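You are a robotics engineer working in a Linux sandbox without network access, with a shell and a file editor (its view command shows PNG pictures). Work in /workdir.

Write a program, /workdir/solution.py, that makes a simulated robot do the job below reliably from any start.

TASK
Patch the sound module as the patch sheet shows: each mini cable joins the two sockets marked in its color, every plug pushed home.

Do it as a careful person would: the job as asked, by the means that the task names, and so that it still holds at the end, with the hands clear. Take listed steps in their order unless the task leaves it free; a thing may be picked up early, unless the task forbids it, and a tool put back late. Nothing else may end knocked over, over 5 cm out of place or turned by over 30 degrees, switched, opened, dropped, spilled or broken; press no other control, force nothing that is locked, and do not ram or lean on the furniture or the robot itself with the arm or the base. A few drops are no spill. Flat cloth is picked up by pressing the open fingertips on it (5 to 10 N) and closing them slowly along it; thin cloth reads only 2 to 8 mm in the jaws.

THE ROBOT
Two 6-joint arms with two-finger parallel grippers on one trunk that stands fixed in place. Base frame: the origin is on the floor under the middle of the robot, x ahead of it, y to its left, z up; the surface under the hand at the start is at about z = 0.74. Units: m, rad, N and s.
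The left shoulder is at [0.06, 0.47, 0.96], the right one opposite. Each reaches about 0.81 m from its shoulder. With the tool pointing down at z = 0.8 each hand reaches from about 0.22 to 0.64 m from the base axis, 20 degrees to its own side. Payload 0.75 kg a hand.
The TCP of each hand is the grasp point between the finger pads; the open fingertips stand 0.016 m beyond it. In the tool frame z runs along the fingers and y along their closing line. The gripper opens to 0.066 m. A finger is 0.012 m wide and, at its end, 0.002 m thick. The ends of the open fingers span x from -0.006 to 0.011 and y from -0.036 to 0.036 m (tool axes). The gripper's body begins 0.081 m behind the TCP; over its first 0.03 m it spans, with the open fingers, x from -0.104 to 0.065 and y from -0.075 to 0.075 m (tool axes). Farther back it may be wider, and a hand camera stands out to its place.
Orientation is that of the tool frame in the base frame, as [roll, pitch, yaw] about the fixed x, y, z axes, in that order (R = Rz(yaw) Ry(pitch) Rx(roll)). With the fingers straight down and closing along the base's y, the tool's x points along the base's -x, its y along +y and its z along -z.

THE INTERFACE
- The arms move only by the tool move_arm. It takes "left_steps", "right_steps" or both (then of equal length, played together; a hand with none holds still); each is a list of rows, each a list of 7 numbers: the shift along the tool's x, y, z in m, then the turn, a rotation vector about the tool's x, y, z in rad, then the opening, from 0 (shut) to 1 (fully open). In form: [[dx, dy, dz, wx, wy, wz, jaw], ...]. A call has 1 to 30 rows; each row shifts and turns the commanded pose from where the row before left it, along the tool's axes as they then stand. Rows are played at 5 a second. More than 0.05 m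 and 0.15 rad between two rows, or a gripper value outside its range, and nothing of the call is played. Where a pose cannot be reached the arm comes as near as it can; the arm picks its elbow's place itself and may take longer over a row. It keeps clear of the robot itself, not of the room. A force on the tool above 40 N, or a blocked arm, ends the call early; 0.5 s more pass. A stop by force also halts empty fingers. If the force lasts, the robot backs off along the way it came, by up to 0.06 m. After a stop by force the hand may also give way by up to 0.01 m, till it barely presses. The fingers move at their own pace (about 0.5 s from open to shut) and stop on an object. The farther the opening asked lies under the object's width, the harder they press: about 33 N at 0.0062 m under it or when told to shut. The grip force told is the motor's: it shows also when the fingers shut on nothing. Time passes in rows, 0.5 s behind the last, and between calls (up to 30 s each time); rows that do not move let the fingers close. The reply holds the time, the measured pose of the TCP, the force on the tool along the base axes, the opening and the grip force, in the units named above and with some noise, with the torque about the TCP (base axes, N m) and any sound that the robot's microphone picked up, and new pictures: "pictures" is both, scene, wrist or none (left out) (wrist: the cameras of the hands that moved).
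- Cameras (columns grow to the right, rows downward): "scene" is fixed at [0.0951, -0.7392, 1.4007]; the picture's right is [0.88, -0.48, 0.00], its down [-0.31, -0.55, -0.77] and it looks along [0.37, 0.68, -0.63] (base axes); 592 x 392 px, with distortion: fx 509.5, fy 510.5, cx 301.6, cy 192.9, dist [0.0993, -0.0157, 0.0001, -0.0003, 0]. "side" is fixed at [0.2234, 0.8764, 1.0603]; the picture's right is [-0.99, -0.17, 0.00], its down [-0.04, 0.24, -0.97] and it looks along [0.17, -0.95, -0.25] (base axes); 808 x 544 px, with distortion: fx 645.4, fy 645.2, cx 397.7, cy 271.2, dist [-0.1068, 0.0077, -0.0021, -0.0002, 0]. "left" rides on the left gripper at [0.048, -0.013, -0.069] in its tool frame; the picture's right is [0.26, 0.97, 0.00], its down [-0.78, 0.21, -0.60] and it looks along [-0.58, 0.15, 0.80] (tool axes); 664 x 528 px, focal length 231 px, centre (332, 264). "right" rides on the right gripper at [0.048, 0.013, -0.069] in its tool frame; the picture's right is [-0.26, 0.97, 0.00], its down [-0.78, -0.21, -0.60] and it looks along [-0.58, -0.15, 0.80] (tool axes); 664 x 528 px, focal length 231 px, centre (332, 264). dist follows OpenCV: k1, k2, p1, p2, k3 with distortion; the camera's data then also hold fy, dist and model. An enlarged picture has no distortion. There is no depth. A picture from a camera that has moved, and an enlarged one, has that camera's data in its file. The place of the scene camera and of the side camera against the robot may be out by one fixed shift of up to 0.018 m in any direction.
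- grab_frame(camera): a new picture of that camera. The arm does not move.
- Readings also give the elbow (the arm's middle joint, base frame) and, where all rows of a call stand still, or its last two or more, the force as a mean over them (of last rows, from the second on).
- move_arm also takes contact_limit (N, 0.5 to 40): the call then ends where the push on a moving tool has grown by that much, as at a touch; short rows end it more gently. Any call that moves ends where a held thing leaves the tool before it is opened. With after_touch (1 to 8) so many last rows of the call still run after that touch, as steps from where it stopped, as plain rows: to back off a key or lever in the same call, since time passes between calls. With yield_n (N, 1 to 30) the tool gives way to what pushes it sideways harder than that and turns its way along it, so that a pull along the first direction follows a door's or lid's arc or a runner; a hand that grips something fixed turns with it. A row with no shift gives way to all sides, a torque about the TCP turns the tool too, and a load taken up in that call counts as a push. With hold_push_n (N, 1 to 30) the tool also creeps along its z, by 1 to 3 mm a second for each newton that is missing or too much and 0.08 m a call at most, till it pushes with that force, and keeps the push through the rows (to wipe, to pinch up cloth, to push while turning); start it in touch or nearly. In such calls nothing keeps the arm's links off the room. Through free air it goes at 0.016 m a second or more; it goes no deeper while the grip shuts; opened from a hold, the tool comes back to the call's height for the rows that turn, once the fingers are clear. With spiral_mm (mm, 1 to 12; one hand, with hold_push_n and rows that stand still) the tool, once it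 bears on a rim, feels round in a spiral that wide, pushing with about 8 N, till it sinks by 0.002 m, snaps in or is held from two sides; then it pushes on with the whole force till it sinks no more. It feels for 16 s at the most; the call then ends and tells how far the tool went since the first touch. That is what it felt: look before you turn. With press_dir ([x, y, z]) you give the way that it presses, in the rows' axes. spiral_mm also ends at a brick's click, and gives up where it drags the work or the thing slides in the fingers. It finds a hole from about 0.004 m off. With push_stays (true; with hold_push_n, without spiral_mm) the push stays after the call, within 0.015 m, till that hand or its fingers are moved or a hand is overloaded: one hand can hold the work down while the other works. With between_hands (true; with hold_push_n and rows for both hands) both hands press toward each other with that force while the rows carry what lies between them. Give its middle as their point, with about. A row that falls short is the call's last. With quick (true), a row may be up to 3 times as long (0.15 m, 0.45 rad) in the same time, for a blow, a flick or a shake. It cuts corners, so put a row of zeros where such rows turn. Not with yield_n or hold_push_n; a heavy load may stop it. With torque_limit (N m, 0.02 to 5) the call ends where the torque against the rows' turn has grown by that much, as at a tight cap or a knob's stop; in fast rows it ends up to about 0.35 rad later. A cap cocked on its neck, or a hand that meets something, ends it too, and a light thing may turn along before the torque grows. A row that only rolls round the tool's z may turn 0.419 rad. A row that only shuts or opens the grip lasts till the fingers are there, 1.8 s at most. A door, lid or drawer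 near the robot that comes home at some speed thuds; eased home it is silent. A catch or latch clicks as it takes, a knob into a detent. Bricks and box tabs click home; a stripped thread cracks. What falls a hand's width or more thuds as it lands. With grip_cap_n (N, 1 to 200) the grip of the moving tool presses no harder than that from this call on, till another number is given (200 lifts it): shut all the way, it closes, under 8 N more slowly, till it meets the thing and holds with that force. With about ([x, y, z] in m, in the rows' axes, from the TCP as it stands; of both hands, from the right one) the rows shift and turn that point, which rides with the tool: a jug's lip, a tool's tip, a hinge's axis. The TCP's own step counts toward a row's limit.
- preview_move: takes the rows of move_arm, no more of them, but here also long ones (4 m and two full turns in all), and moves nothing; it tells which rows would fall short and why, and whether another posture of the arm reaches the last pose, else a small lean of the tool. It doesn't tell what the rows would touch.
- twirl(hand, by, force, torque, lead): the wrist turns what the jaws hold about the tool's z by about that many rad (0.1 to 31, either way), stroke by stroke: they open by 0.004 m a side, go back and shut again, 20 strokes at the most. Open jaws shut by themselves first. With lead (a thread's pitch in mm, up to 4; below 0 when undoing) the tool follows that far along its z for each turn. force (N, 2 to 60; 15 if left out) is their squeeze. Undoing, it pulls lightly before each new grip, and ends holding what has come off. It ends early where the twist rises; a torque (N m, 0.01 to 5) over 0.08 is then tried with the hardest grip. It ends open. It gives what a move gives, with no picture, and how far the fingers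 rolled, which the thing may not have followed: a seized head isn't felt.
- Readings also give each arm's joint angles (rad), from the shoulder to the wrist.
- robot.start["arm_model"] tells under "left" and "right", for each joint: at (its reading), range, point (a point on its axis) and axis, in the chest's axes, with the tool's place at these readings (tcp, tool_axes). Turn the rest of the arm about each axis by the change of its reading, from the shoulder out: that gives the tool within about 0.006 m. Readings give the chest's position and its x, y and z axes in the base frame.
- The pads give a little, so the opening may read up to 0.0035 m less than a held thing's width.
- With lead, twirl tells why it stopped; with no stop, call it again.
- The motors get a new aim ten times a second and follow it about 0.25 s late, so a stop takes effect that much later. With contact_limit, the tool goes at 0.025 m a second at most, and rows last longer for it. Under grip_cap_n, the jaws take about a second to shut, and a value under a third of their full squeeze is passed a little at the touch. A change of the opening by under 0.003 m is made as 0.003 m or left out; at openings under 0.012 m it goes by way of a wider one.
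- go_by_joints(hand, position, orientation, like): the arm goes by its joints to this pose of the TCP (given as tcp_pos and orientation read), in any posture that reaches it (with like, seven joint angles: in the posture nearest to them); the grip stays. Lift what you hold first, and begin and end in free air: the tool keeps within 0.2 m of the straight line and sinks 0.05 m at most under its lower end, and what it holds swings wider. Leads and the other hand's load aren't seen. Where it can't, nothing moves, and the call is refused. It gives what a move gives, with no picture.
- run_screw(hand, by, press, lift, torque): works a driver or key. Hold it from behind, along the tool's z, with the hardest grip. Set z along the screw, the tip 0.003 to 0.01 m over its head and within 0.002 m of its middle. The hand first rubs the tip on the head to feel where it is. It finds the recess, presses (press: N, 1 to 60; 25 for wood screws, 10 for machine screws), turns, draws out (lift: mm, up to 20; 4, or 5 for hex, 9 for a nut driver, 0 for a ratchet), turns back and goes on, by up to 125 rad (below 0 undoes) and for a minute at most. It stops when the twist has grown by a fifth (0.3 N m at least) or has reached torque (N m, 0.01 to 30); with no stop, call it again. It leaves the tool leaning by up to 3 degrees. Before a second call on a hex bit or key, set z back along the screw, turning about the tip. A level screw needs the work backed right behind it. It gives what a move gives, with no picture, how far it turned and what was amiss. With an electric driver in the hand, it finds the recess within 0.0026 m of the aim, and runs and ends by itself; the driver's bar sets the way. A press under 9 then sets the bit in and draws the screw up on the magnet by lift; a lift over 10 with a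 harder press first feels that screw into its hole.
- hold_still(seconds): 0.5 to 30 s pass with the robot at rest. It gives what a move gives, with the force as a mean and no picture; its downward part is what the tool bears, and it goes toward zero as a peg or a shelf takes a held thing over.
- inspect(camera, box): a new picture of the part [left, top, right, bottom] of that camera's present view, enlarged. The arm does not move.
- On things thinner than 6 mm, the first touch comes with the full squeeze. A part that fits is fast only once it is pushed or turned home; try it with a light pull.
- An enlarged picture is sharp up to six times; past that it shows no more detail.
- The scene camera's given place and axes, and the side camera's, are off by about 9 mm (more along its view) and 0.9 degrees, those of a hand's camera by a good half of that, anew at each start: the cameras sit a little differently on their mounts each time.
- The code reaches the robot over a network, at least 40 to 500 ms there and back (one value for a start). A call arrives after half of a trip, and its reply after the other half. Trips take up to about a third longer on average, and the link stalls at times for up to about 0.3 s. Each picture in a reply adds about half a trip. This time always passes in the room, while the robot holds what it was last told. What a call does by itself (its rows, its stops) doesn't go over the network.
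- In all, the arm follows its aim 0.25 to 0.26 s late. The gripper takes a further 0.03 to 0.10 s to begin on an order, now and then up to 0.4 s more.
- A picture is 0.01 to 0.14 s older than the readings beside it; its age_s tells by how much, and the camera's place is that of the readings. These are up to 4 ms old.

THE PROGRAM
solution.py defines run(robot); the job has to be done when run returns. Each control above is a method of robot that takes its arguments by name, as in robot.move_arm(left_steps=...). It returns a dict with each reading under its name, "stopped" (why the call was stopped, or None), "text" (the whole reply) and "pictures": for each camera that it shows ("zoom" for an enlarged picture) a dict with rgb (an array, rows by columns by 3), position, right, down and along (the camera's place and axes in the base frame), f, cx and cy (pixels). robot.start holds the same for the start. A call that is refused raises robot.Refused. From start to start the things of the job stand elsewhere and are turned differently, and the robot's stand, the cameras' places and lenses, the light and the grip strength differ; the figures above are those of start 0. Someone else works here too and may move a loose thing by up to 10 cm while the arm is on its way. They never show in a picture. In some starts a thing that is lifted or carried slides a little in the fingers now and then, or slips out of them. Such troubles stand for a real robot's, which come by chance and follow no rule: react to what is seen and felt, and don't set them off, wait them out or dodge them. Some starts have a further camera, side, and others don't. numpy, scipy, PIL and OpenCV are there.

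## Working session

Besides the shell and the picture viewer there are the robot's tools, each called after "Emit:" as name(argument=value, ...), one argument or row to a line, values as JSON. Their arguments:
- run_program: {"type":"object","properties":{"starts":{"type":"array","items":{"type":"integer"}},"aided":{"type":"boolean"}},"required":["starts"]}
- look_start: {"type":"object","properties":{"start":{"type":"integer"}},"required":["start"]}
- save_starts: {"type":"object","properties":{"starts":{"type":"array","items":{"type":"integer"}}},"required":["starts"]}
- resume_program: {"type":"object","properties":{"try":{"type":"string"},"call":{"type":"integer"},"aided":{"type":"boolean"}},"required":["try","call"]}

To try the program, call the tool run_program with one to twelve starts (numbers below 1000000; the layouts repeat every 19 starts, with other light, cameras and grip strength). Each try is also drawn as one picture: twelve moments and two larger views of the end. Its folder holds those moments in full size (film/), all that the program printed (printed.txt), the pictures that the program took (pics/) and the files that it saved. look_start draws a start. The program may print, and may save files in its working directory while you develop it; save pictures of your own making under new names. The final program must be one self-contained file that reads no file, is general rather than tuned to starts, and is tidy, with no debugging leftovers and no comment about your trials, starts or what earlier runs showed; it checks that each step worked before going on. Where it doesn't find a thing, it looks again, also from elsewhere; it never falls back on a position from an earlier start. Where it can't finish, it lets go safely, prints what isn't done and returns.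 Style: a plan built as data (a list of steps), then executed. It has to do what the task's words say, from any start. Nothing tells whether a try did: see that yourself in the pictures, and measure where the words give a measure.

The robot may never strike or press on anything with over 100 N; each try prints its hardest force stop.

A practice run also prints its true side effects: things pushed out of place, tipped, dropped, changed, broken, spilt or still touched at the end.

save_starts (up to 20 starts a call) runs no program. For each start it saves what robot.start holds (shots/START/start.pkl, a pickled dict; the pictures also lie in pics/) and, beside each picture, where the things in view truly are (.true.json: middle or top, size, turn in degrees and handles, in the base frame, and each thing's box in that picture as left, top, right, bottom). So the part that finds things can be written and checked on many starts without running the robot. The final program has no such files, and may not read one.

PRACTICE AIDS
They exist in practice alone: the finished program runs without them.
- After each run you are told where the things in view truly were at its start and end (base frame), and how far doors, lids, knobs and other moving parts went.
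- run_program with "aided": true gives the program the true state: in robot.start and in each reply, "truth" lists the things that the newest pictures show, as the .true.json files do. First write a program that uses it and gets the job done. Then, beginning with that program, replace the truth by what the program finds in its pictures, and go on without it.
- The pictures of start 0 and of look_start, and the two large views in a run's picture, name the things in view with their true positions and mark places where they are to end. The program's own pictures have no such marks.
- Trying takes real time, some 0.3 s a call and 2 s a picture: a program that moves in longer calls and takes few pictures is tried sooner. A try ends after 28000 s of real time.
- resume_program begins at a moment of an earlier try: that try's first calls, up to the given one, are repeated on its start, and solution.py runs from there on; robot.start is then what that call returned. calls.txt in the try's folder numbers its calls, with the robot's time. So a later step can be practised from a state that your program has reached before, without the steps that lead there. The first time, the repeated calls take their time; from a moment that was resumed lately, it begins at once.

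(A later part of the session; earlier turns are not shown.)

Emit:
run_program(
  starts=[0],
)

```text
start 0: the program ran to its end; ended at 27 s after 18 calls; force stops 0; side effects: yellow mini b is still touched; picture: runs/012_start0/film.png
truly, at the start (base frame, m): yellow mini cable middle [0.493, 0.395, 0.742]; yellow mini plug middle [0.394, 0.391, 0.745], turned -76.0 degrees; yellow mini plug middle [0.403, 0.354, 0.745], turned -76.0 degrees; green mini cable middle [0.554, 0.212, 0.742]; green mini plug middle [0.501, 0.23, 0.745], turned -100.0 degrees; green mini plug middle [0.494, 0.192, 0.745], turned -100.0 degrees; red mini cable middle [0.402, -0.258, 0.747]; red mini plug middle [0.305, -0.271, 0.745], turned -70.0 degrees; red mini plug middle [0.318, -0.306, 0.745], turned -70.0 degrees; purple mini cable middle [0.44, 0.289, 0.742]; purple mini plug middle [0.345, 0.263, 0.745], turned -64.0 degrees; purple mini plug middle [0.361, 0.229, 0.745], turned -64.0 degrees; blue mini cable middle [0.491, -0.252, 0.742]; blue mini plug middle [0.406, -0.2, 0.745], turned -110.0 degrees; blue mini plug middle [0.393, -0.236, 0.745], turned -110.0 degrees; orange mini cable middle [0.488, -0.416, 0.742]
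truly, at the end (base frame, m): yellow mini cable middle [0.438, 0.383, 1.067]; yellow mini plug middle [0.378, 0.409, 0.912], turned 139.0 degrees; yellow mini plug middle [0.404, 0.358, 1.191], turned -73.0 degrees; green mini cable middle [0.554, 0.212, 0.742]; green mini plug middle [0.501, 0.23, 0.745], turned -100.0 degrees; green mini plug middle [0.494, 0.192, 0.745], turned -100.0 degrees; red mini cable middle [0.402, -0.258, 0.747]; red mini plug middle [0.305, -0.271, 0.745], turned -70.0 degrees; red mini plug middle [0.318, -0.306, 0.745], turned -70.0 degrees; purple mini cable middle [0.44, 0.289, 0.742]; purple mini plug middle [0.345, 0.263, 0.745], turned -64.0 degrees; purple mini plug middle [0.361, 0.229, 0.745], turned -64.0 degrees; blue mini cable middle [0.491, -0.252, 0.742]; blue mini plug middle [0.406, -0.2, 0.745], turned -110.0 degrees; blue mini plug middle [0.393, -0.236, 0.745], turned -110.0 degrees; orange mini cable middle [0.488, -0.416, 0.742]
[ 0.4701 -0.0048  0.785 ] [0.6894 0.0356 0.9184] {'yellow': [(1, 0), (1, 3)], 'green': [(1, 1), (1, 2)], 'red': [(0, 3), (2, 4)], 'purple': [(0, 1), (1, 4)], 'blue': [(0, 4), (2, 5)], 'orange': [(0, 2), (1, 5)]} {'yellow': array([0.4 , 0.36, 0.74]), 'green': array([0.5 , 0.2 , 0.74]), 'purple': array([0.35, 0.24, 0.74]), 'blue': array([ 0.39, -0.21,  0.73]), 'orange': array([ 0.4 , -0.37,  0.74])}
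yellow [((1, 0), 'left'), ((1, 3), 'right')]
[8 t=8] pick yellow
[17 t=24] lift left
[18 t=27] take_hanging left
Traceback (most recent call last):
  File "solution.py", line 1060, in take_hanging
    self.rig.route({holder: goal, taker: self.approach(taker, plug, INSERT, 0.14)}, floor=1.17)
                                         ~~~~~~~~~~~~~^^^^^^^^^^^^^^^^^^^^^^^^^^^
  File "solution.py", line 1003, in approach
    return cheapest(arm, poses, lambda joints: abs(turns) + self.world.crowding(arm, joints), "the hanging plug")
  File "solution.py", line 731, in cheapest
    raise Trouble(f"the {arm.name} hand cannot reach {what}")
<run_path>.Trouble: the right hand cannot reach the hanging plug
```

```bash
cd /workdir && ls src dev exp runs && wc -l src/*.py
```

```text
dev:
d1.py
hook.py
survey0.py

exp:
__pycache__
cam.py
core.py
dv.py
geo.py
lib.py
mod0.pkl
mod0.py
mont.py
sheet0.py
t1.py
t2.py
t3.py
t4.py
vis.py

runs:
002_start10
003_start0
004_start0
005_start0
006_start0
007_start0
008_start1
008_start2
009_start0
010_start0
011_start0
011_start1
011_start2
011_start3
011_start4
011_start5
011_start6
011_start7
011_start8
011_start9
012_start0

src:
a_geometry.py
b_arm.py
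c_picture.py
d_board.py
e_plug.py
f_world.py
g_rig.py
h_job.py
   84 src/a_geometry.py
   93 src/b_arm.py
   82 src/c_picture.py
  169 src/d_board.py
  128 src/e_plug.py
   46 src/f_world.py
  132 src/g_rig.py
  426 src/h_job.py
 1160 total
```

```bash
cd /workdir && cat src/a_geometry.py src/b_arm.py src/c_picture.py
```

```text
import itertools

import cv2
import numpy as np
from scipy.spatial.transform import Rotation

HANDS = ("left", "right")
OTHER = {"left": "right", "right": "left"}
SIDE = {"left": 1, "right": -1}
X, Y, Z = np.eye(3)
DEG = np.pi / 180


class Trouble(Exception):
    """A step did not have its effect."""


# ------------------------------------------------------------------ geometry

def length(v):
    return np.linalg.norm(v, axis=-1)


def unit(v):
    return v / np.maximum(length(v), 1e-12)[..., None]


def frame(rotation=np.eye(3), position=(0, 0, 0)):
    """A 4 x 4 pose, or a stack of them."""
    stack = np.broadcast_shapes(np.shape(rotation)[:-2], np.shape(position)[:-1])
    pose = np.zeros(stack + (4, 4))
    pose[..., :3, :3], pose[..., :3, 3], pose[..., 3, 3] = rotation, position, 1
    return pose


def shift(vector):
    return frame(position=vector)


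def inverse(pose):
    return np.linalg.inv(pose)


def carry(pose, points):
    """Points given in a frame, expressed in that frame's parent."""
    return np.asarray(points) @ pose[:3, :3].T + pose[:3, 3]


def rotation(vector):
    vector = np.asarray(vector, float)
    matrices = Rotation.from_rotvec(vector.reshape(-1, 3)).as_matrix()
    return matrices.reshape(vector.shape + (3,))


def about(axis, angle):
    return rotation(np.multiply.outer(angle, axis))


def rotation_vector(pose):
    return Rotation.from_matrix(pose[..., :3, :3]).as_rotvec()


def aligning(a, b):
    """The smallest rotation that takes direction a to direction b."""
    normal = np.cross(a, b)
    return rotation(unit(normal) * np.arctan2(length(normal), np.dot(a, b)))


def blend(a, b, parts):
    """Poses at the given parts of the straight way from pose a to pose b."""
    turn = np.multiply.outer(parts, rotation_vector(inverse(a) @ b))
    way = np.multiply.outer(parts, b[:3, 3] - a[:3, 3])
    return frame(a[:3, :3] @ rotation(turn), a[:3, 3] + way)


def attitude(heading, pitch, roll=0.0):
    """Tool axes: fingers raised from straight down by pitch, toward heading."""
    return about(Z, heading) @ about(Y, np.pi - pitch) @ about(Z, roll)


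def combinations(*choices):
    """One flat array for each list of choices, covering all their combinations."""
    return [grid.ravel() for grid in np.meshgrid(*choices, indexing="ij")]


# ---------------------------------------------------------------------- arms

UPPER_ARM, FOREARM, HAND = np.hypot(0.3, 0.06), 0.3, 0.2
ELBOW_OFFSET = np.arctan2(0.06, 0.3)
# Working ranges: the elbow and the wrist stay bent, away from their singularities.
JOINT_LOW = np.array([-2.6, -1.5, ELBOW_OFFSET + 0.36, -2.95, 0.25, -2.95])
JOINT_HIGH = np.array([2.6, 1.17, 2.9, 2.95, 2.1, 2.95])
# How far friction lets each joint rest behind its command.
JOINT_PLAY = np.array([0.004, 0.017, 0.008, 0.005, 0.006, 0.004])
FULL_OPENING = 0.066
FINGER_END, FINGER_MIDDLE = 0.016, 0.0045


def hand_spheres(side, opening):
    """Spheres (x, y, z, radius) that cover a hand, in its tool frame."""
    spheres = [(0, 0, -0.14, 0.04), (0, 0, -0.19, 0.036),
               (0.054, -0.014 * side, -0.078, 0.016), (0.036, -0.013 * side, -0.092, 0.012),
               (-0.087, 0, -0.116, 0.026), (-0.05, 0, -0.118, 0.022)]
    spheres += [(0, y, -0.103, 0.027) for y in (-0.052, -0.018, 0.018, 0.052)]
    for z, radius in ((0.012, 0.004), (0.002, 0.007), (-0.012, 0.011), (-0.032, 0.017), (-0.058, 0.023)):
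        aside = opening / 2 + 0.7 * radius - 0.002
        spheres += [(FINGER_MIDDLE, sign * aside, z, radius) for sign in (-1, 1)]
    return np.array(spheres)


class Arm:
    """One arm's kinematics and its latest readings."""

    def __init__(self, name, start):
        self.name, self.side = name, SIDE[name]
        self.shoulder = np.array(start["chest position"]) + (0.06, 0.47 * self.side, 0)
        self.lead = np.zeros(6)
        self.jaw = 1.0
        self.grip = None
        self.read(start)
        self.lens = Picture(start["pictures"][name])
        self.mount = inverse(self.pose) @ self.lens.pose

    def read(self, reply):
        turn = Rotation.from_euler("xyz", reply[self.name + "_orientation"])
        self.pose = frame(turn.as_matrix(), reply[self.name + "_tcp_pos"])
        self.joints = self.solve(self.pose)[0]
        self.opening = reply[self.name + "_opening"]
        self.force = np.array(reply[self.name + "_wrist_force"])

    def links(self, joints):
        """The tool's pose and the elbow's place for joint angles."""
        q = np.moveaxis(joints, -1, 0)
        waist = about(Z, q[0])
        upper, fore = waist @ about(Y, q[1] + ELBOW_OFFSET), waist @ about(Y, q[1] + q[2])
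        tool = fore @ about(Z, q[3]) @ about(Y, q[4]) @ about(Z, q[5])
        elbow = self.shoulder + UPPER_ARM * upper[..., 2]
        return frame(tool, elbow + FOREARM * fore[..., 2] + HAND * tool[..., 2]), elbow

    def solve(self, pose):
        """Joint angles for a tool pose, and their least margin (negative: out of reach)."""
        wrist = pose[..., :3, 3] - HAND * pose[..., :3, 2] - self.shoulder
        cosine = (length(wrist) ** 2 - UPPER_ARM ** 2 - FOREARM ** 2) / (2 * UPPER_ARM * FOREARM)
        bend = np.arccos(np.clip(cosine, -1, 1))
        waist = np.arctan2(wrist[..., 1], wrist[..., 0])
        lean = (np.arctan2(length(wrist[..., :2]), wrist[..., 2])
                - np.arctan2(FOREARM * np.sin(bend), UPPER_ARM + FOREARM * np.cos(bend)))
        w = about(Y, -lean - bend) @ about(Z, -waist) @ pose[..., :3, :3]
        joints = np.stack([waist, lean - ELBOW_OFFSET, bend + ELBOW_OFFSET,
                           np.arctan2(w[..., 1, 2], w[..., 0, 2]),
                           np.arccos(np.clip(w[..., 2, 2], -1, 1)),
                           np.arctan2(w[..., 2, 1], -w[..., 2, 0])], -1)
        return joints, np.minimum(joints - JOINT_LOW, JOINT_HIGH - joints).min(-1)

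    def spheres(self, joints, opening=None):
        """Centres and radii of spheres that cover the hand and the arm."""
        pose, elbow = self.links(joints)
        hand = hand_spheres(self.side, self.opening if opening is None else opening)
        centres = hand[:, :3] @ np.swapaxes(pose[..., :3, :3], -1, -2) + pose[..., None, :3, 3]
        wrist = pose[..., :3, 3] - HAND * pose[..., :3, 2]
        arm = [wrist + (elbow - wrist) * part for part in (0.2, 0.4, 0.6, 0.8, 1)]
        return np.concatenate([centres, np.stack(arm, -2)], -2), np.r_[hand[:, 3], [0.04] * len(arm)]

    def aims(self, track):
        """Joint commands for a track, from the present one on: each joint is led by its play."""
        aims, lead = [self.joints + self.lead], self.lead
        for before, joints in zip([self.joints, *track], track):
            lead = np.clip(lead + 10 * (joints - before), -JOINT_PLAY, JOINT_PLAY)
            aims.append(joints + lead)
        return np.array(aims)

    def steps(self, track):
        """Shifts and turns, in the tool's axes, from each pose of a joint track to the next."""
        poses = self.links(track)[0]
        steps = inverse(poses[:-1]) @ poses[1:]
        return np.c_[steps[:, :3, 3], rotation_vector(steps)]


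# ------------------------------------------------------------------ pictures

# Colours as (log red/green, log blue/green).
COLOURS = {"yellow": (0.28, -1.12), "green": (-0.29, -0.42), "red": (1.0, -0.26),
           "purple": (0.38, 0.35), "blue": (-0.15, 0.19), "orange": (0.7, -0.9)}
BACKGROUND = [(0.04, -0.05), (0.12, -0.22), (0.26, -0.48), (0.38, -0.62), (0.47, -0.5), (0.3, -0.25), (0, -0.25)]


def sample(image, pixels):
    """The image's values at pixel positions of any array shape."""
    shape = pixels.shape[:-1]
    grid = np.clip(pixels, -1e4, 1e4).astype(np.float32).reshape(-1, shape[-1], 2)
    values = cv2.remap(image, grid[..., 0], grid[..., 1], cv2.INTER_LINEAR, borderMode=cv2.BORDER_REPLICATE)
    return values.reshape(shape + image.shape[2:])


def blur(image, sigma):
    return cv2.GaussianBlur(image.astype(np.float32), (0, 0), sigma)


def peaks(scores, offsets):
    """For each row of scores: the offset of its peak, between samples, and the peak's height."""
    k = np.clip(scores.argmax(1), 1, len(offsets) - 2)
    before, top, after = (scores[np.arange(len(k)), k + i] for i in (-1, 0, 1))
    part = np.clip(0.5 * (before - after) / np.minimum(before - 2 * top + after, -1e-9), -1, 1)
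    return offsets[k] + part * (offsets[1] - offsets[0]), top


def colour_tables():
    """For each colour, a table from chroma (50 cells a unit, 0 in the middle) to likeness, 0 to 1."""
    chroma = np.stack(np.meshgrid(*[np.arange(-100, 101) / 50] * 2), -1)[:, :, None]
    gaps = {name: length(chroma - np.outer((0.8, 1, 1.2), colour)).min(2) for name, colour in COLOURS.items()}
    background = length(chroma - BACKGROUND).min(2)
    rivals = {name: np.min([background] + [gaps[other] for other in gaps if other != name], 0) for name in gaps}
    return {name: np.clip(0.5 + 1.1 * (rivals[name] - gaps[name]) / (rivals[name] + gaps[name]), 0, 1).astype(np.float32)
            for name in gaps}


COLOUR_TABLES = colour_tables()


class Picture:
    """A hand camera's picture, with its pinhole model and its pose in the base frame."""

    def __init__(self, data):
        self.rgb, self.focus = data["rgb"], data["f"]
        self.centre = np.array([data["cx"], data["cy"]]) - 0.5
        self.size = np.array(self.rgb.shape[1::-1])
        axes = Rotation.from_matrix(np.transpose([data["right"], data["down"], data["along"]]))
        self.pose = frame(axes.as_matrix(), data["position"])
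        self.smooth = blur(self.rgb, 0.8) + 12
        self.level = 0.5 * (self.smooth.min(2) + self.smooth.mean(2))
        self.hidden = np.zeros(self.level.shape, np.uint8)

    def pixel(self, points):
        return points[..., :2] / np.maximum(points[..., 2:], 1e-4) * self.focus + self.centre

    def ray(self, pixels):
        slope = (pixels - self.centre) / self.focus
        return unit(np.concatenate([slope, np.ones_like(slope[..., :1])], -1))

    def slope(self, points, across):
        """How far points move across the picture, in given directions, per metre of their shift."""
        depth = points[:, 2:]
        return np.c_[across, -(across * points[:, :2]).sum(1, keepdims=True) / depth] * self.focus / depth

    def shows(self, pixels, border=1):
        return ((pixels >= border) & (pixels <= self.size - 1 - border)).all(-1)

    def hide(self, corners):
        """Mark what lies behind the hull of these points as hidden."""
        cv2.fillConvexPoly(self.hidden, cv2.convexHull(self.pixel(corners).round().astype(np.int32)), 1)

    def clear(self, pixels):
        return sample(self.hidden, pixels) == 0

    def likeness(self, colour):
        """How much each pixel looks like this colour, from 0 to 1."""
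        chroma = np.log(self.smooth[..., ::2] / self.smooth[..., 1:2])
        return sample(COLOUR_TABLES[colour], 100 + 50 * chroma)
```

```bash
cd /workdir && cat src/d_board.py src/e_plug.py src/f_world.py
```

```text
# ------------------------------------------- the panel, the sheet, the fingers

TABLE_Z, PANEL_Z = 0.74, 0.785
SHEET_SLOPE, SHEET_FOOT, SHEET_TOP, SHEET_SIDE = 61 * DEG, -0.204, 0.097, 0.21
# Sockets as (row, column): row 0 is at the front, column 0 on the left.
SOCKETS = [(row, column) for row in range(3) for column in range(6) if row < 2 or column > 3]


def edge(start, end, light, count):
    """Rows of (point, tangent, direction to the light side) along a straight edge."""
    return np.c_[np.linspace(start, end, count), np.tile([*unit(np.subtract(end, start)), *light], (count, 1))]


def edge_pixels(picture, pose, edges):
    """Pixels of edge points, their normals in the picture, and pixels per metre across them."""
    points, tangents, light = edges[:, :3], edges[:, 3:6], edges[:, 6:]
    seen = picture.pixel(carry(pose, points))
    across = unit((picture.pixel(carry(pose, points + 1e-4 * tangents)) - seen)[:, ::-1] * (1, -1))
    scale = ((picture.pixel(carry(pose, points + 1e-4 * light)) - seen) * across).sum(1) * 1e4
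    return seen, across * np.sign(scale)[:, None], abs(scale)


def fit_edges(picture, pose, edges, reaches, stiffness=(1e4,) * 3 + (1e2,) * 3, anchor=None):
    """Pull a rigid model's edges onto the picture's: its pose in the camera, hits and hit rate."""
    offsets = np.linspace(-1, 1, 25)
    for reach in reaches:
        seen, across, scale = edge_pixels(picture, pose, edges)
        shown = picture.shows(seen, 4) & (carry(pose, edges[:, :3])[:, 2] > 0.02) & picture.clear(seen)
        if shown.sum() < 20:
            return pose, 0, 0
        points, seen, across = edges[shown, :3], seen[shown], across[shown]
        span = np.maximum(scale[shown] * reach, 2.5)
        line = seen[:, None] + across[:, None] * np.outer(span, offsets)[..., None]
        light, dark = (sample(picture.level, line + sign * across[:, None]) for sign in (1, -1))
        rise = (light - dark) / light.mean(1, keepdims=True)
        offset, strength = peaks(rise * (1 - 0.4 * offsets ** 2), offsets)
        found, sharp = seen + across * (offset * span)[:, None], strength > 0.08
        for narrowing in 0.7 ** np.arange(6):
            placed = carry(pose, points)
            miss = ((found - picture.pixel(placed)) * across).sum(1)
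            slope = picture.slope(placed, across)
            weight = sharp / (1 + (miss / np.maximum(0.4, 0.5 * span * narrowing)) ** 2) ** 2
            pose = stepped(pose, np.c_[slope, np.cross(placed, slope)], miss, weight, stiffness, anchor)
    hits = sharp & (abs(miss) < 0.8)
    return pose, hits.sum(), hits.mean()


def stepped(pose, slopes, misses, weights, stiffness, anchor=None):
    """The pose after one least-squares step; a stiffness holds it toward the anchor."""
    drift = np.eye(4) if anchor is None else pose @ inverse(anchor)
    pull = slopes.T * weights
    step = np.linalg.solve(pull @ slopes + np.diag(stiffness),
                           pull @ misses - stiffness * np.r_[drift[:3, 3], rotation_vector(drift)])
    return frame(rotation(step[3:]), step[:3]) @ pose


class Board:
    """A light, flat face with the sockets as dark dots, column lines, headers and a border.

    Its frame has x along the columns, y to the left and z out of the face.
    """

    def __init__(self, pitch, radius, header, back, side):
        self.pitch, self.radius = np.array(pitch), radius
        self.dots = np.array([[(r - 1) * pitch[0], (2.5 - c) * pitch[1], 0] for r, c in SOCKETS])
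        turns = about(Z, np.arange(16) * np.pi / 8)
        edges = [np.c_[dot + radius * turns[..., 0], turns[..., 1], turns[..., 0]] for dot in self.dots]
        front, rear = header + 0.004, back - 0.005
        for sign in (-1, 1):
            for y in np.arange(-2, 3) * pitch[1] + sign * 0.0004:
                edges.append(edge((front, y, 0), (rear, y, 0), sign * Y, 10))
            edges.append(edge((front, sign * side, 0), (rear, sign * side, 0), -sign * Y, 20))
        for y in (np.arange(6) - 2.5) * pitch[1]:
            edges.append(edge((header, y - 0.4 * pitch[1], 0), (header, y + 0.4 * pitch[1], 0), X, 8))
        self.edges = np.vstack(edges + [edge((back, -0.95 * side, 0), (back, 0.95 * side, 0), -X, 30)])

    def fit(self, picture, pose):
        return fit_edges(picture, pose, self.edges, (0.003, 0.002, 0.001, 0.001))

    def dark_dots(self, picture, guess, spread):
        """Places in the guessed plane where the picture shows dots of the right size."""
        cell = self.radius / 6
        half = self.pitch * (1.6, 3.1) + spread
        x, y = np.meshgrid(*(np.arange(-h, h, cell / 2) for h in half), indexing="ij")
        pixels = picture.pixel(carry(guess, np.stack([x, y, 0 * x], -1)))
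        flat = np.where(picture.shows(pixels), np.log(sample(picture.level, pixels)), 0)
        flat = blur(cv2.resize(flat, None, fx=0.5, fy=0.5, interpolation=cv2.INTER_AREA), 0.8)
        cells = np.stack(np.indices(flat.shape)[::-1], -1)
        contrast = np.sort([sample(flat, cells + 8.5 * way) - sample(flat, cells + 4 * way)
                            for way in about(Z, np.arange(12) * np.pi / 6)[:, :2, 0]], 0).clip(None, 0.6)
        score = contrast[1] - 0.3 * (contrast[10] - contrast[1]) + 0.1 * contrast.mean(0).clip(0)
        tops = np.argwhere((score == cv2.dilate(score, np.ones((11, 11)))) & (score > 0.04))
        return (tops[np.argsort(-score[tuple(tops.T)])[:40]] + 0.25) * cell - half

    @staticmethod
    def pose_from_dots(picture, guess, dots, pixels):
        pose, dots, across = guess, np.repeat(dots, 2, 0), np.tile(np.eye(2), (len(dots), 1))
        for narrowing in 0.6 ** np.arange(8):
            placed = carry(pose, dots)
            metres = placed[:, 2] / picture.focus
            miss = ((np.repeat(pixels, 2, 0) - picture.pixel(placed)) * across).sum(1) * metres
            slope = picture.slope(placed, across) * metres[:, None]
            weight = 1 / (1 + (miss / (0.03 * narrowing + 0.001)) ** 2)
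            pose = stepped(pose, np.c_[slope, np.cross(placed, slope)], miss, weight, (1e-3,) * 3 + (1e-4,) * 3, guess)
        return pose

    def find(self, picture, guess, spread):
        """The board's pose in the camera's frame, within spread of the guess, or None."""
        places = self.dark_dots(picture, guess, spread)
        seen, model = places @ (1, 1j), self.dots[:, :2] @ (1, 1j)
        matches = set()
        for a, b in itertools.permutations(seen, 2):
            twist = (b - a) / (1j * self.pitch[1])
            if abs(abs(twist) - 1) > 0.25 or abs(np.angle(twist)) > 0.45:
                continue
            for dot in model[abs(model - a) < 1.3 * spread]:
                gaps = abs((a + twist * (model - dot))[:, None] - seen)
                near = gaps.min(1) < 0.005 + 0.05 * abs(model - dot)
                if near.sum() >= 3:
                    matches.add(tuple(np.where(near, gaps.argmin(1), -1)))
        fits = [self.fit(picture, guess)]
        for match in map(np.array, sorted(matches, key=lambda m: m.count(-1))[:4]):
            pixels = picture.pixel(carry(guess, np.c_[places, 0 * seen.real][match[match >= 0]]))
            fits.append(self.fit(picture, self.pose_from_dots(picture, guess, self.dots[match >= 0], pixels)))
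        best = max(fits, key=lambda fit: fit[1])
        # The pattern repeats: where the guess is loose, the neighbouring readings must fit worse.
        for _ in range(3 if spread > 0.02 else 0):
            rivals = [self.fit(picture, best[0] @ shift([*step, 0]))
                      for step in [(0, 1), (0, -1), (1, 0), (-1, 0)] * self.pitch]
            if max(fit[1] for fit in rivals) <= best[1]:
                break
            best = max(rivals, key=lambda fit: fit[1])
        self.last = best  # DEV
        return best[0] if best[1] >= 70 and best[2] >= 0.42 else None


PANEL = Board((0.046, 0.048), 0.0061, header=-0.0761, back=0.073, side=0.1485)
SHEET = Board((0.0472, 0.0622), 0.0085, header=-0.0747, back=0.064, side=0.188)


def finger_edges(opening, sign):
    """The outline of one finger's end as the hand's camera sees it, in the tool frame."""
    edges = np.vstack([edge((0.0008, 0, 0.016), (0.0075, 0, 0.016), Z, 6),
                       edge((-0.0013, 0, 0.014), (-0.0071, 0, -0.019), -X, 14),
                       edge((0.0117, -0.0012, 0.010), (0.0155, 0.0042, -0.006), X + Y, 10)])
    edges[:, 1] += opening / 2
    return edges * np.tile((1, sign, 1), 3)


def finger_corners(opening, sign):
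    """Points whose hull is what one finger hides from the hand's camera."""
    corners = np.array([(-0.001, 0, 0.0165), (0.009, 0, 0.0165), (-0.013, 0, -0.052),
                        (0.023, 0.015, -0.038), (0, 0.04, -0.05)])
    return (corners + opening / 2 * Y) * (1, sign, 1)


def find_mount(picture, mount, opening):
    """The camera's true pose in the tool frame, from where it sees the open fingertips; or None."""
    edges = np.vstack([finger_edges(opening, sign) for sign in (-1, 1)])
    tool = inverse(mount)
    across = 3 * edge_pixels(picture, tool, edges)[1]
    shifts = np.transpose(combinations(*[np.linspace(-0.012, 0.012, 19)] * 3))
    pixels = picture.pixel(carry(tool, edges[:, :3]) + shifts[:, None])
    contrast = np.log(sample(picture.level, pixels + across) / sample(picture.level, pixels - across))
    best = shift(shifts[contrast.clip(-0.5, 0.7).sum(1).argmax()]) @ tool
    pose, _, rate = fit_edges(picture, best, edges, (0.002, 0.001, 0.001), (1e4,) * 3 + (5e3,) * 3, tool)
    return inverse(pose) if rate > 0.7 else None


# --------------------------------------------------------------------- plugs
# A plug's frame has its origin at the pin's tip and its z along the pin, away from the cable.

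PIN, BARREL_END, PLUG_END = 0.014, 0.040, 0.050
PIN_RADIUS, BARREL_RADIUS = 0.00175, 0.0055
PLUG_MIDDLE = 0.027


def plug_frame(point, axis, back=0.0):
    """The frame of a plug whose axis passes through point, so far back from its tip."""
    return frame(aligning(Z, axis), point + back * axis)


def on_axis(plug, back):
    return plug[:3, 3] - np.multiply.outer(back, plug[:3, 2])


def plug_radius(back):
    return np.interp(back, (0, 0.0025, PIN, PIN + 1e-6, BARREL_END, BARREL_END + 1e-6, PLUG_END, PLUG_END + 1e-6),
                     (0.001, PIN_RADIUS, PIN_RADIUS, BARREL_RADIUS, BARREL_RADIUS, 0.0045, 0.0028, PIN_RADIUS))


SIDE_BACKS = np.r_[np.linspace(0.0152, 0.0388, 12), np.linspace(0.0415, 0.0488, 4), np.linspace(0.0035, 0.011, 4)]
RIM_ANGLES = np.array([-72, -58, -44, -31, 31, 44, 58, 72]) * DEG
ON_PIN = np.r_[np.tile(SIDE_BACKS < PIN, 2), np.zeros(len(RIM_ANGLES), bool)]
ON_RIM = np.arange(len(ON_PIN)) >= 2 * len(SIDE_BACKS)


def plug_outline(plug):
    """Points of a plug's silhouette and tangents, seen from the origin: both sides and the front rim."""
    tip, axis = plug[:3, 3], plug[:3, 2]
    side = unit(np.cross(axis, tip))
    near = np.cross(axis, side)
    radius = plug_radius(SIDE_BACKS)[:, None]
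    lean = radius / abs(tip @ near)
    points = [on_axis(plug, SIDE_BACKS) + radius * (sign * side * np.sqrt(1 - lean.clip(0, 1) ** 2) + lean * near)
              for sign in (-1, 1)]
    tangents = [np.tile(-sign * axis, (len(SIDE_BACKS), 1)) for sign in (-1, 1)]
    rim = on_axis(plug, PIN)
    bulge = near * np.sign(rim @ axis)
    sine, cosine = np.sin(RIM_ANGLES)[:, None], np.cos(RIM_ANGLES)[:, None]
    return (np.vstack(points + [rim + BARREL_RADIUS * (sine * side + cosine * bulge)]),
            np.vstack(tangents + [cosine * side - sine * bulge]))


def nudged(plug, step):
    """The plug shifted by step[:3] and turned about its middle by step[3:]."""
    return plug_frame(on_axis(plug, PLUG_MIDDLE) + step[:3], unit(plug[:3, 2] + plug[:3, :2] @ step[3:]), PLUG_MIDDLE)


def fit_plug(picture, likeness, plug, plane, slack):
    """Fit a plug's silhouette to the picture: its frame in the camera and the share that matches.

    The plug is expected in the plane z = 0 of the given frame, within slack (metres, radians).
    """
    offsets, steps = np.linspace(-1, 1, 33), np.diag([1e-5] * 3 + [1e-3] * 2)
    for reach in (0.005, 0.003, 0.0015, 0.001, 0.0008):
        points, tangents = plug_outline(plug)
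        if not points[:, 2].min() > 0.03:
            return plug, 0
        seen, scale = picture.pixel(points), picture.focus / points[:, 2].mean()
        outward = unit((picture.pixel(points + 1e-4 * tangents) - seen)[:, ::-1] * (-1, 1))[:, None]
        span, step = max(reach * scale, 2.5), max(reach * scale / 16, 0.7)
        line = seen[:, None] + outward * span * offsets[:, None]
        inner, outer = (sample(picture.smooth, line + sign * step * outward) for sign in (-1, 1))
        contrast = length(inner - outer) / length(inner).mean(1, keepdims=True)
        inner, outer = (sample(likeness, line + sign * (step + 1.8) * outward) for sign in (-1, 1))
        gate = np.where(ON_PIN[:, None], 0.5 * (reach < 0.002), np.clip(inner - 0.7 * outer, 0, 0.7) / 0.7)
        offset, strength = peaks(np.sqrt(contrast) * gate * (1 - 0.3 * offsets ** 2), offsets)
        shown = picture.shows(seen, 3) & picture.clear(seen)
        found, sharp = seen + outward[:, 0] * (offset * span)[:, None], shown & (strength > 0.08)
        noise = 0.25 + 0.00004 * scale

        def misses(plug):
            across = ((picture.pixel(plug_outline(plug)[0]) - found) * outward[:, 0]).sum(1)
            height = (on_axis(plug, PLUG_MIDDLE) - plane[:3, 3]) @ plane[:3, 2]
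            return np.r_[across / noise, height / slack[0], plug[:3, 2] @ plane[:3, 2] / slack[1]]

        for narrowing in (1, 0.5, 0.25, 0.15):
            miss = misses(plug)
            slopes = np.transpose([(misses(nudged(plug, step)) - miss) / step.max() for step in steps])
            width = max(1.5, 0.6 * span * narrowing / noise)
            weight = np.r_[sharp * np.where(ON_PIN, 0.15, 0.3) / (1 + (miss[:-2] / width) ** 2) ** 2, 1, 1]
            pull = slopes.T * weight * (1 if reach < 0.002 else np.r_[np.full(len(sharp), width ** -2), 1, 1])
            plug = nudged(plug, -np.linalg.solve(pull @ slopes + np.diag([1e4] * 3 + [10] * 2), pull @ miss))
    hits = sharp & (abs(misses(plug)[:-2]) < 3)
    fit_plug.last = found, hits, shown  # DEV
    if (hits & ON_RIM).sum() < 3 or (hits & ~ON_PIN).sum() < 14:
        return plug, 0
    return plug, hits[~ON_PIN].sum() / shown[~ON_PIN].sum()


def plug_template(angle, cell):
    """Weights that reward a plug's colour on its body and punish it around; centred on its middle."""
    half = int(0.034 / cell) + 1
    x, y = (np.indices((6 * half + 3,) * 2) - (3 * half + 1)) * cell / 3
    back = PLUG_MIDDLE - x * np.cos(angle) - y * np.sin(angle)
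    aside = abs(y * np.cos(angle) - x * np.sin(angle))
    body = (back > PIN) & (back < 0.058) & (aside < plug_radius(back))
    around = (back > 0.005) & (back < 0.058) & (aside < 0.0095) & ((back < PIN - 0.001) | (aside > plug_radius(back) + 0.001))
    weights = (body / body.sum() - around / around.sum()).astype(np.float32)
    return 9 * cv2.resize(weights, (2 * half + 1,) * 2, interpolation=cv2.INTER_AREA)


def spot_plugs(picture, likeness, plane, spread, swing, scales):
    """Rough frames of plug-shaped patches in a plane, the likeliest first.

    They lie within spread of the plane's origin and point within swing of its x.
    """
    cell = 0.0014
    axis = np.arange(-spread - 0.035, spread + 0.035, cell)
    x, y = np.meshgrid(axis, axis, indexing="ij")
    points = carry(plane, np.stack([x, y, 0 * x], -1))
    pixels = picture.pixel(points)
    soft = blur(likeness, max(0.3, 0.4 * cell * picture.focus / length(plane[:3, 3])))
    flat = sample(soft, pixels) * picture.shows(pixels) * (np.hypot(x, y) < spread + 0.035)
    angles = np.arange(-swing, swing + 0.01, 12 * DEG)
    kinds = list(itertools.product(angles, scales))
    scores = np.array([cv2.filter2D(flat, -1, plug_template(angle, cell / scale)) for angle, scale in kinds])
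    best = scores.max(0)
    tops = np.argwhere((best == cv2.dilate(best, np.ones((13, 13)))) & (best > 0.33))
    plugs = []
    for i, j in tops[np.argsort(-best[tuple(tops.T)])[:4]]:
        angle, scale = kinds[scores[:, i, j].argmax()]
        plugs.append(plug_frame(points[i, j] / scale, plane[:3, :3] @ about(Z, angle)[:, 0], PLUG_MIDDLE))
    return plugs


# ------------------------------------------------------------------ obstacles

class World:
    """What is known of the room: boxes for the arms to keep clear of."""

    def __init__(self):
        self.panel = self.sheet = None
        self.seated = {}

    def socket(self, socket):
        return carry(self.panel, PANEL.dots[SOCKETS.index(socket)])

    def boxes(self, plugs=()):
        """Poses and half sizes: the table, the robot's deck and bases, the module and the sheet."""
        boxes = [(shift((0.7, 0, TABLE_Z - 0.1)), (0.6, 1.5, 0.1)), (shift((0, 0, 0.735)), (0.17, 0.65, 0.1))]
        boxes += [(shift((0.06, 0.47 * side, 0.92)), (0.08, 0.08, 0.09)) for side in (-1, 1)]
        if self.panel is not None:
            boxes += [(self.panel @ shift((-0.009, 0, -0.025)), (0.092, 0.166, 0.025)),
                      (self.panel @ shift((0.052, 0.048, 0.009)), (0.011, 0.083, 0.009))]
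            boxes += [(frame(self.panel[:3, :3], self.socket(socket) + 0.024 * Z), (0.005, 0.005, 0.024))
                      for socket in [*self.seated, *plugs]]
        if self.sheet is not None:
            half = (SHEET_TOP - SHEET_FOOT) / 2
            boxes.append((self.sheet @ shift((SHEET_FOOT + half, 0, -0.1)), (half, SHEET_SIDE, 0.1)))
        return boxes

    def gaps(self, centres, radii, plugs=()):
        """The gap between each sphere and each box (last axis); negative where they overlap."""
        gaps = []
        for pose, half in self.boxes(plugs):
            beyond = abs(carry(inverse(pose), centres)) - half
            gaps.append(length(beyond.clip(0)) + beyond.max(-1).clip(None, 0) - radii)
        return np.stack(gaps, -1)

    def crowding(self, arm, joints, opening=None, room=0.03, plugs=()):
        """A cost for each posture that grows as the arm comes within room of an obstacle."""
        gaps = self.gaps(*arm.spheres(joints, opening), plugs).min(-2)
        return ((1 - gaps / room).clip(0) ** 2).sum(-1) + 300 * (-0.003 - gaps).clip(0).sum(-1)


def gap_between(arms, postures):
    """The least gap between the two arms, for each pair of postures."""
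    (a, a_radii), (b, b_radii) = (arm.spheres(joints) for arm, joints in zip(arms, postures))
    return (length(a[..., :, None, :] - b[..., None, :, :]) - a_radii[:, None] - b_radii).min((-1, -2))
```

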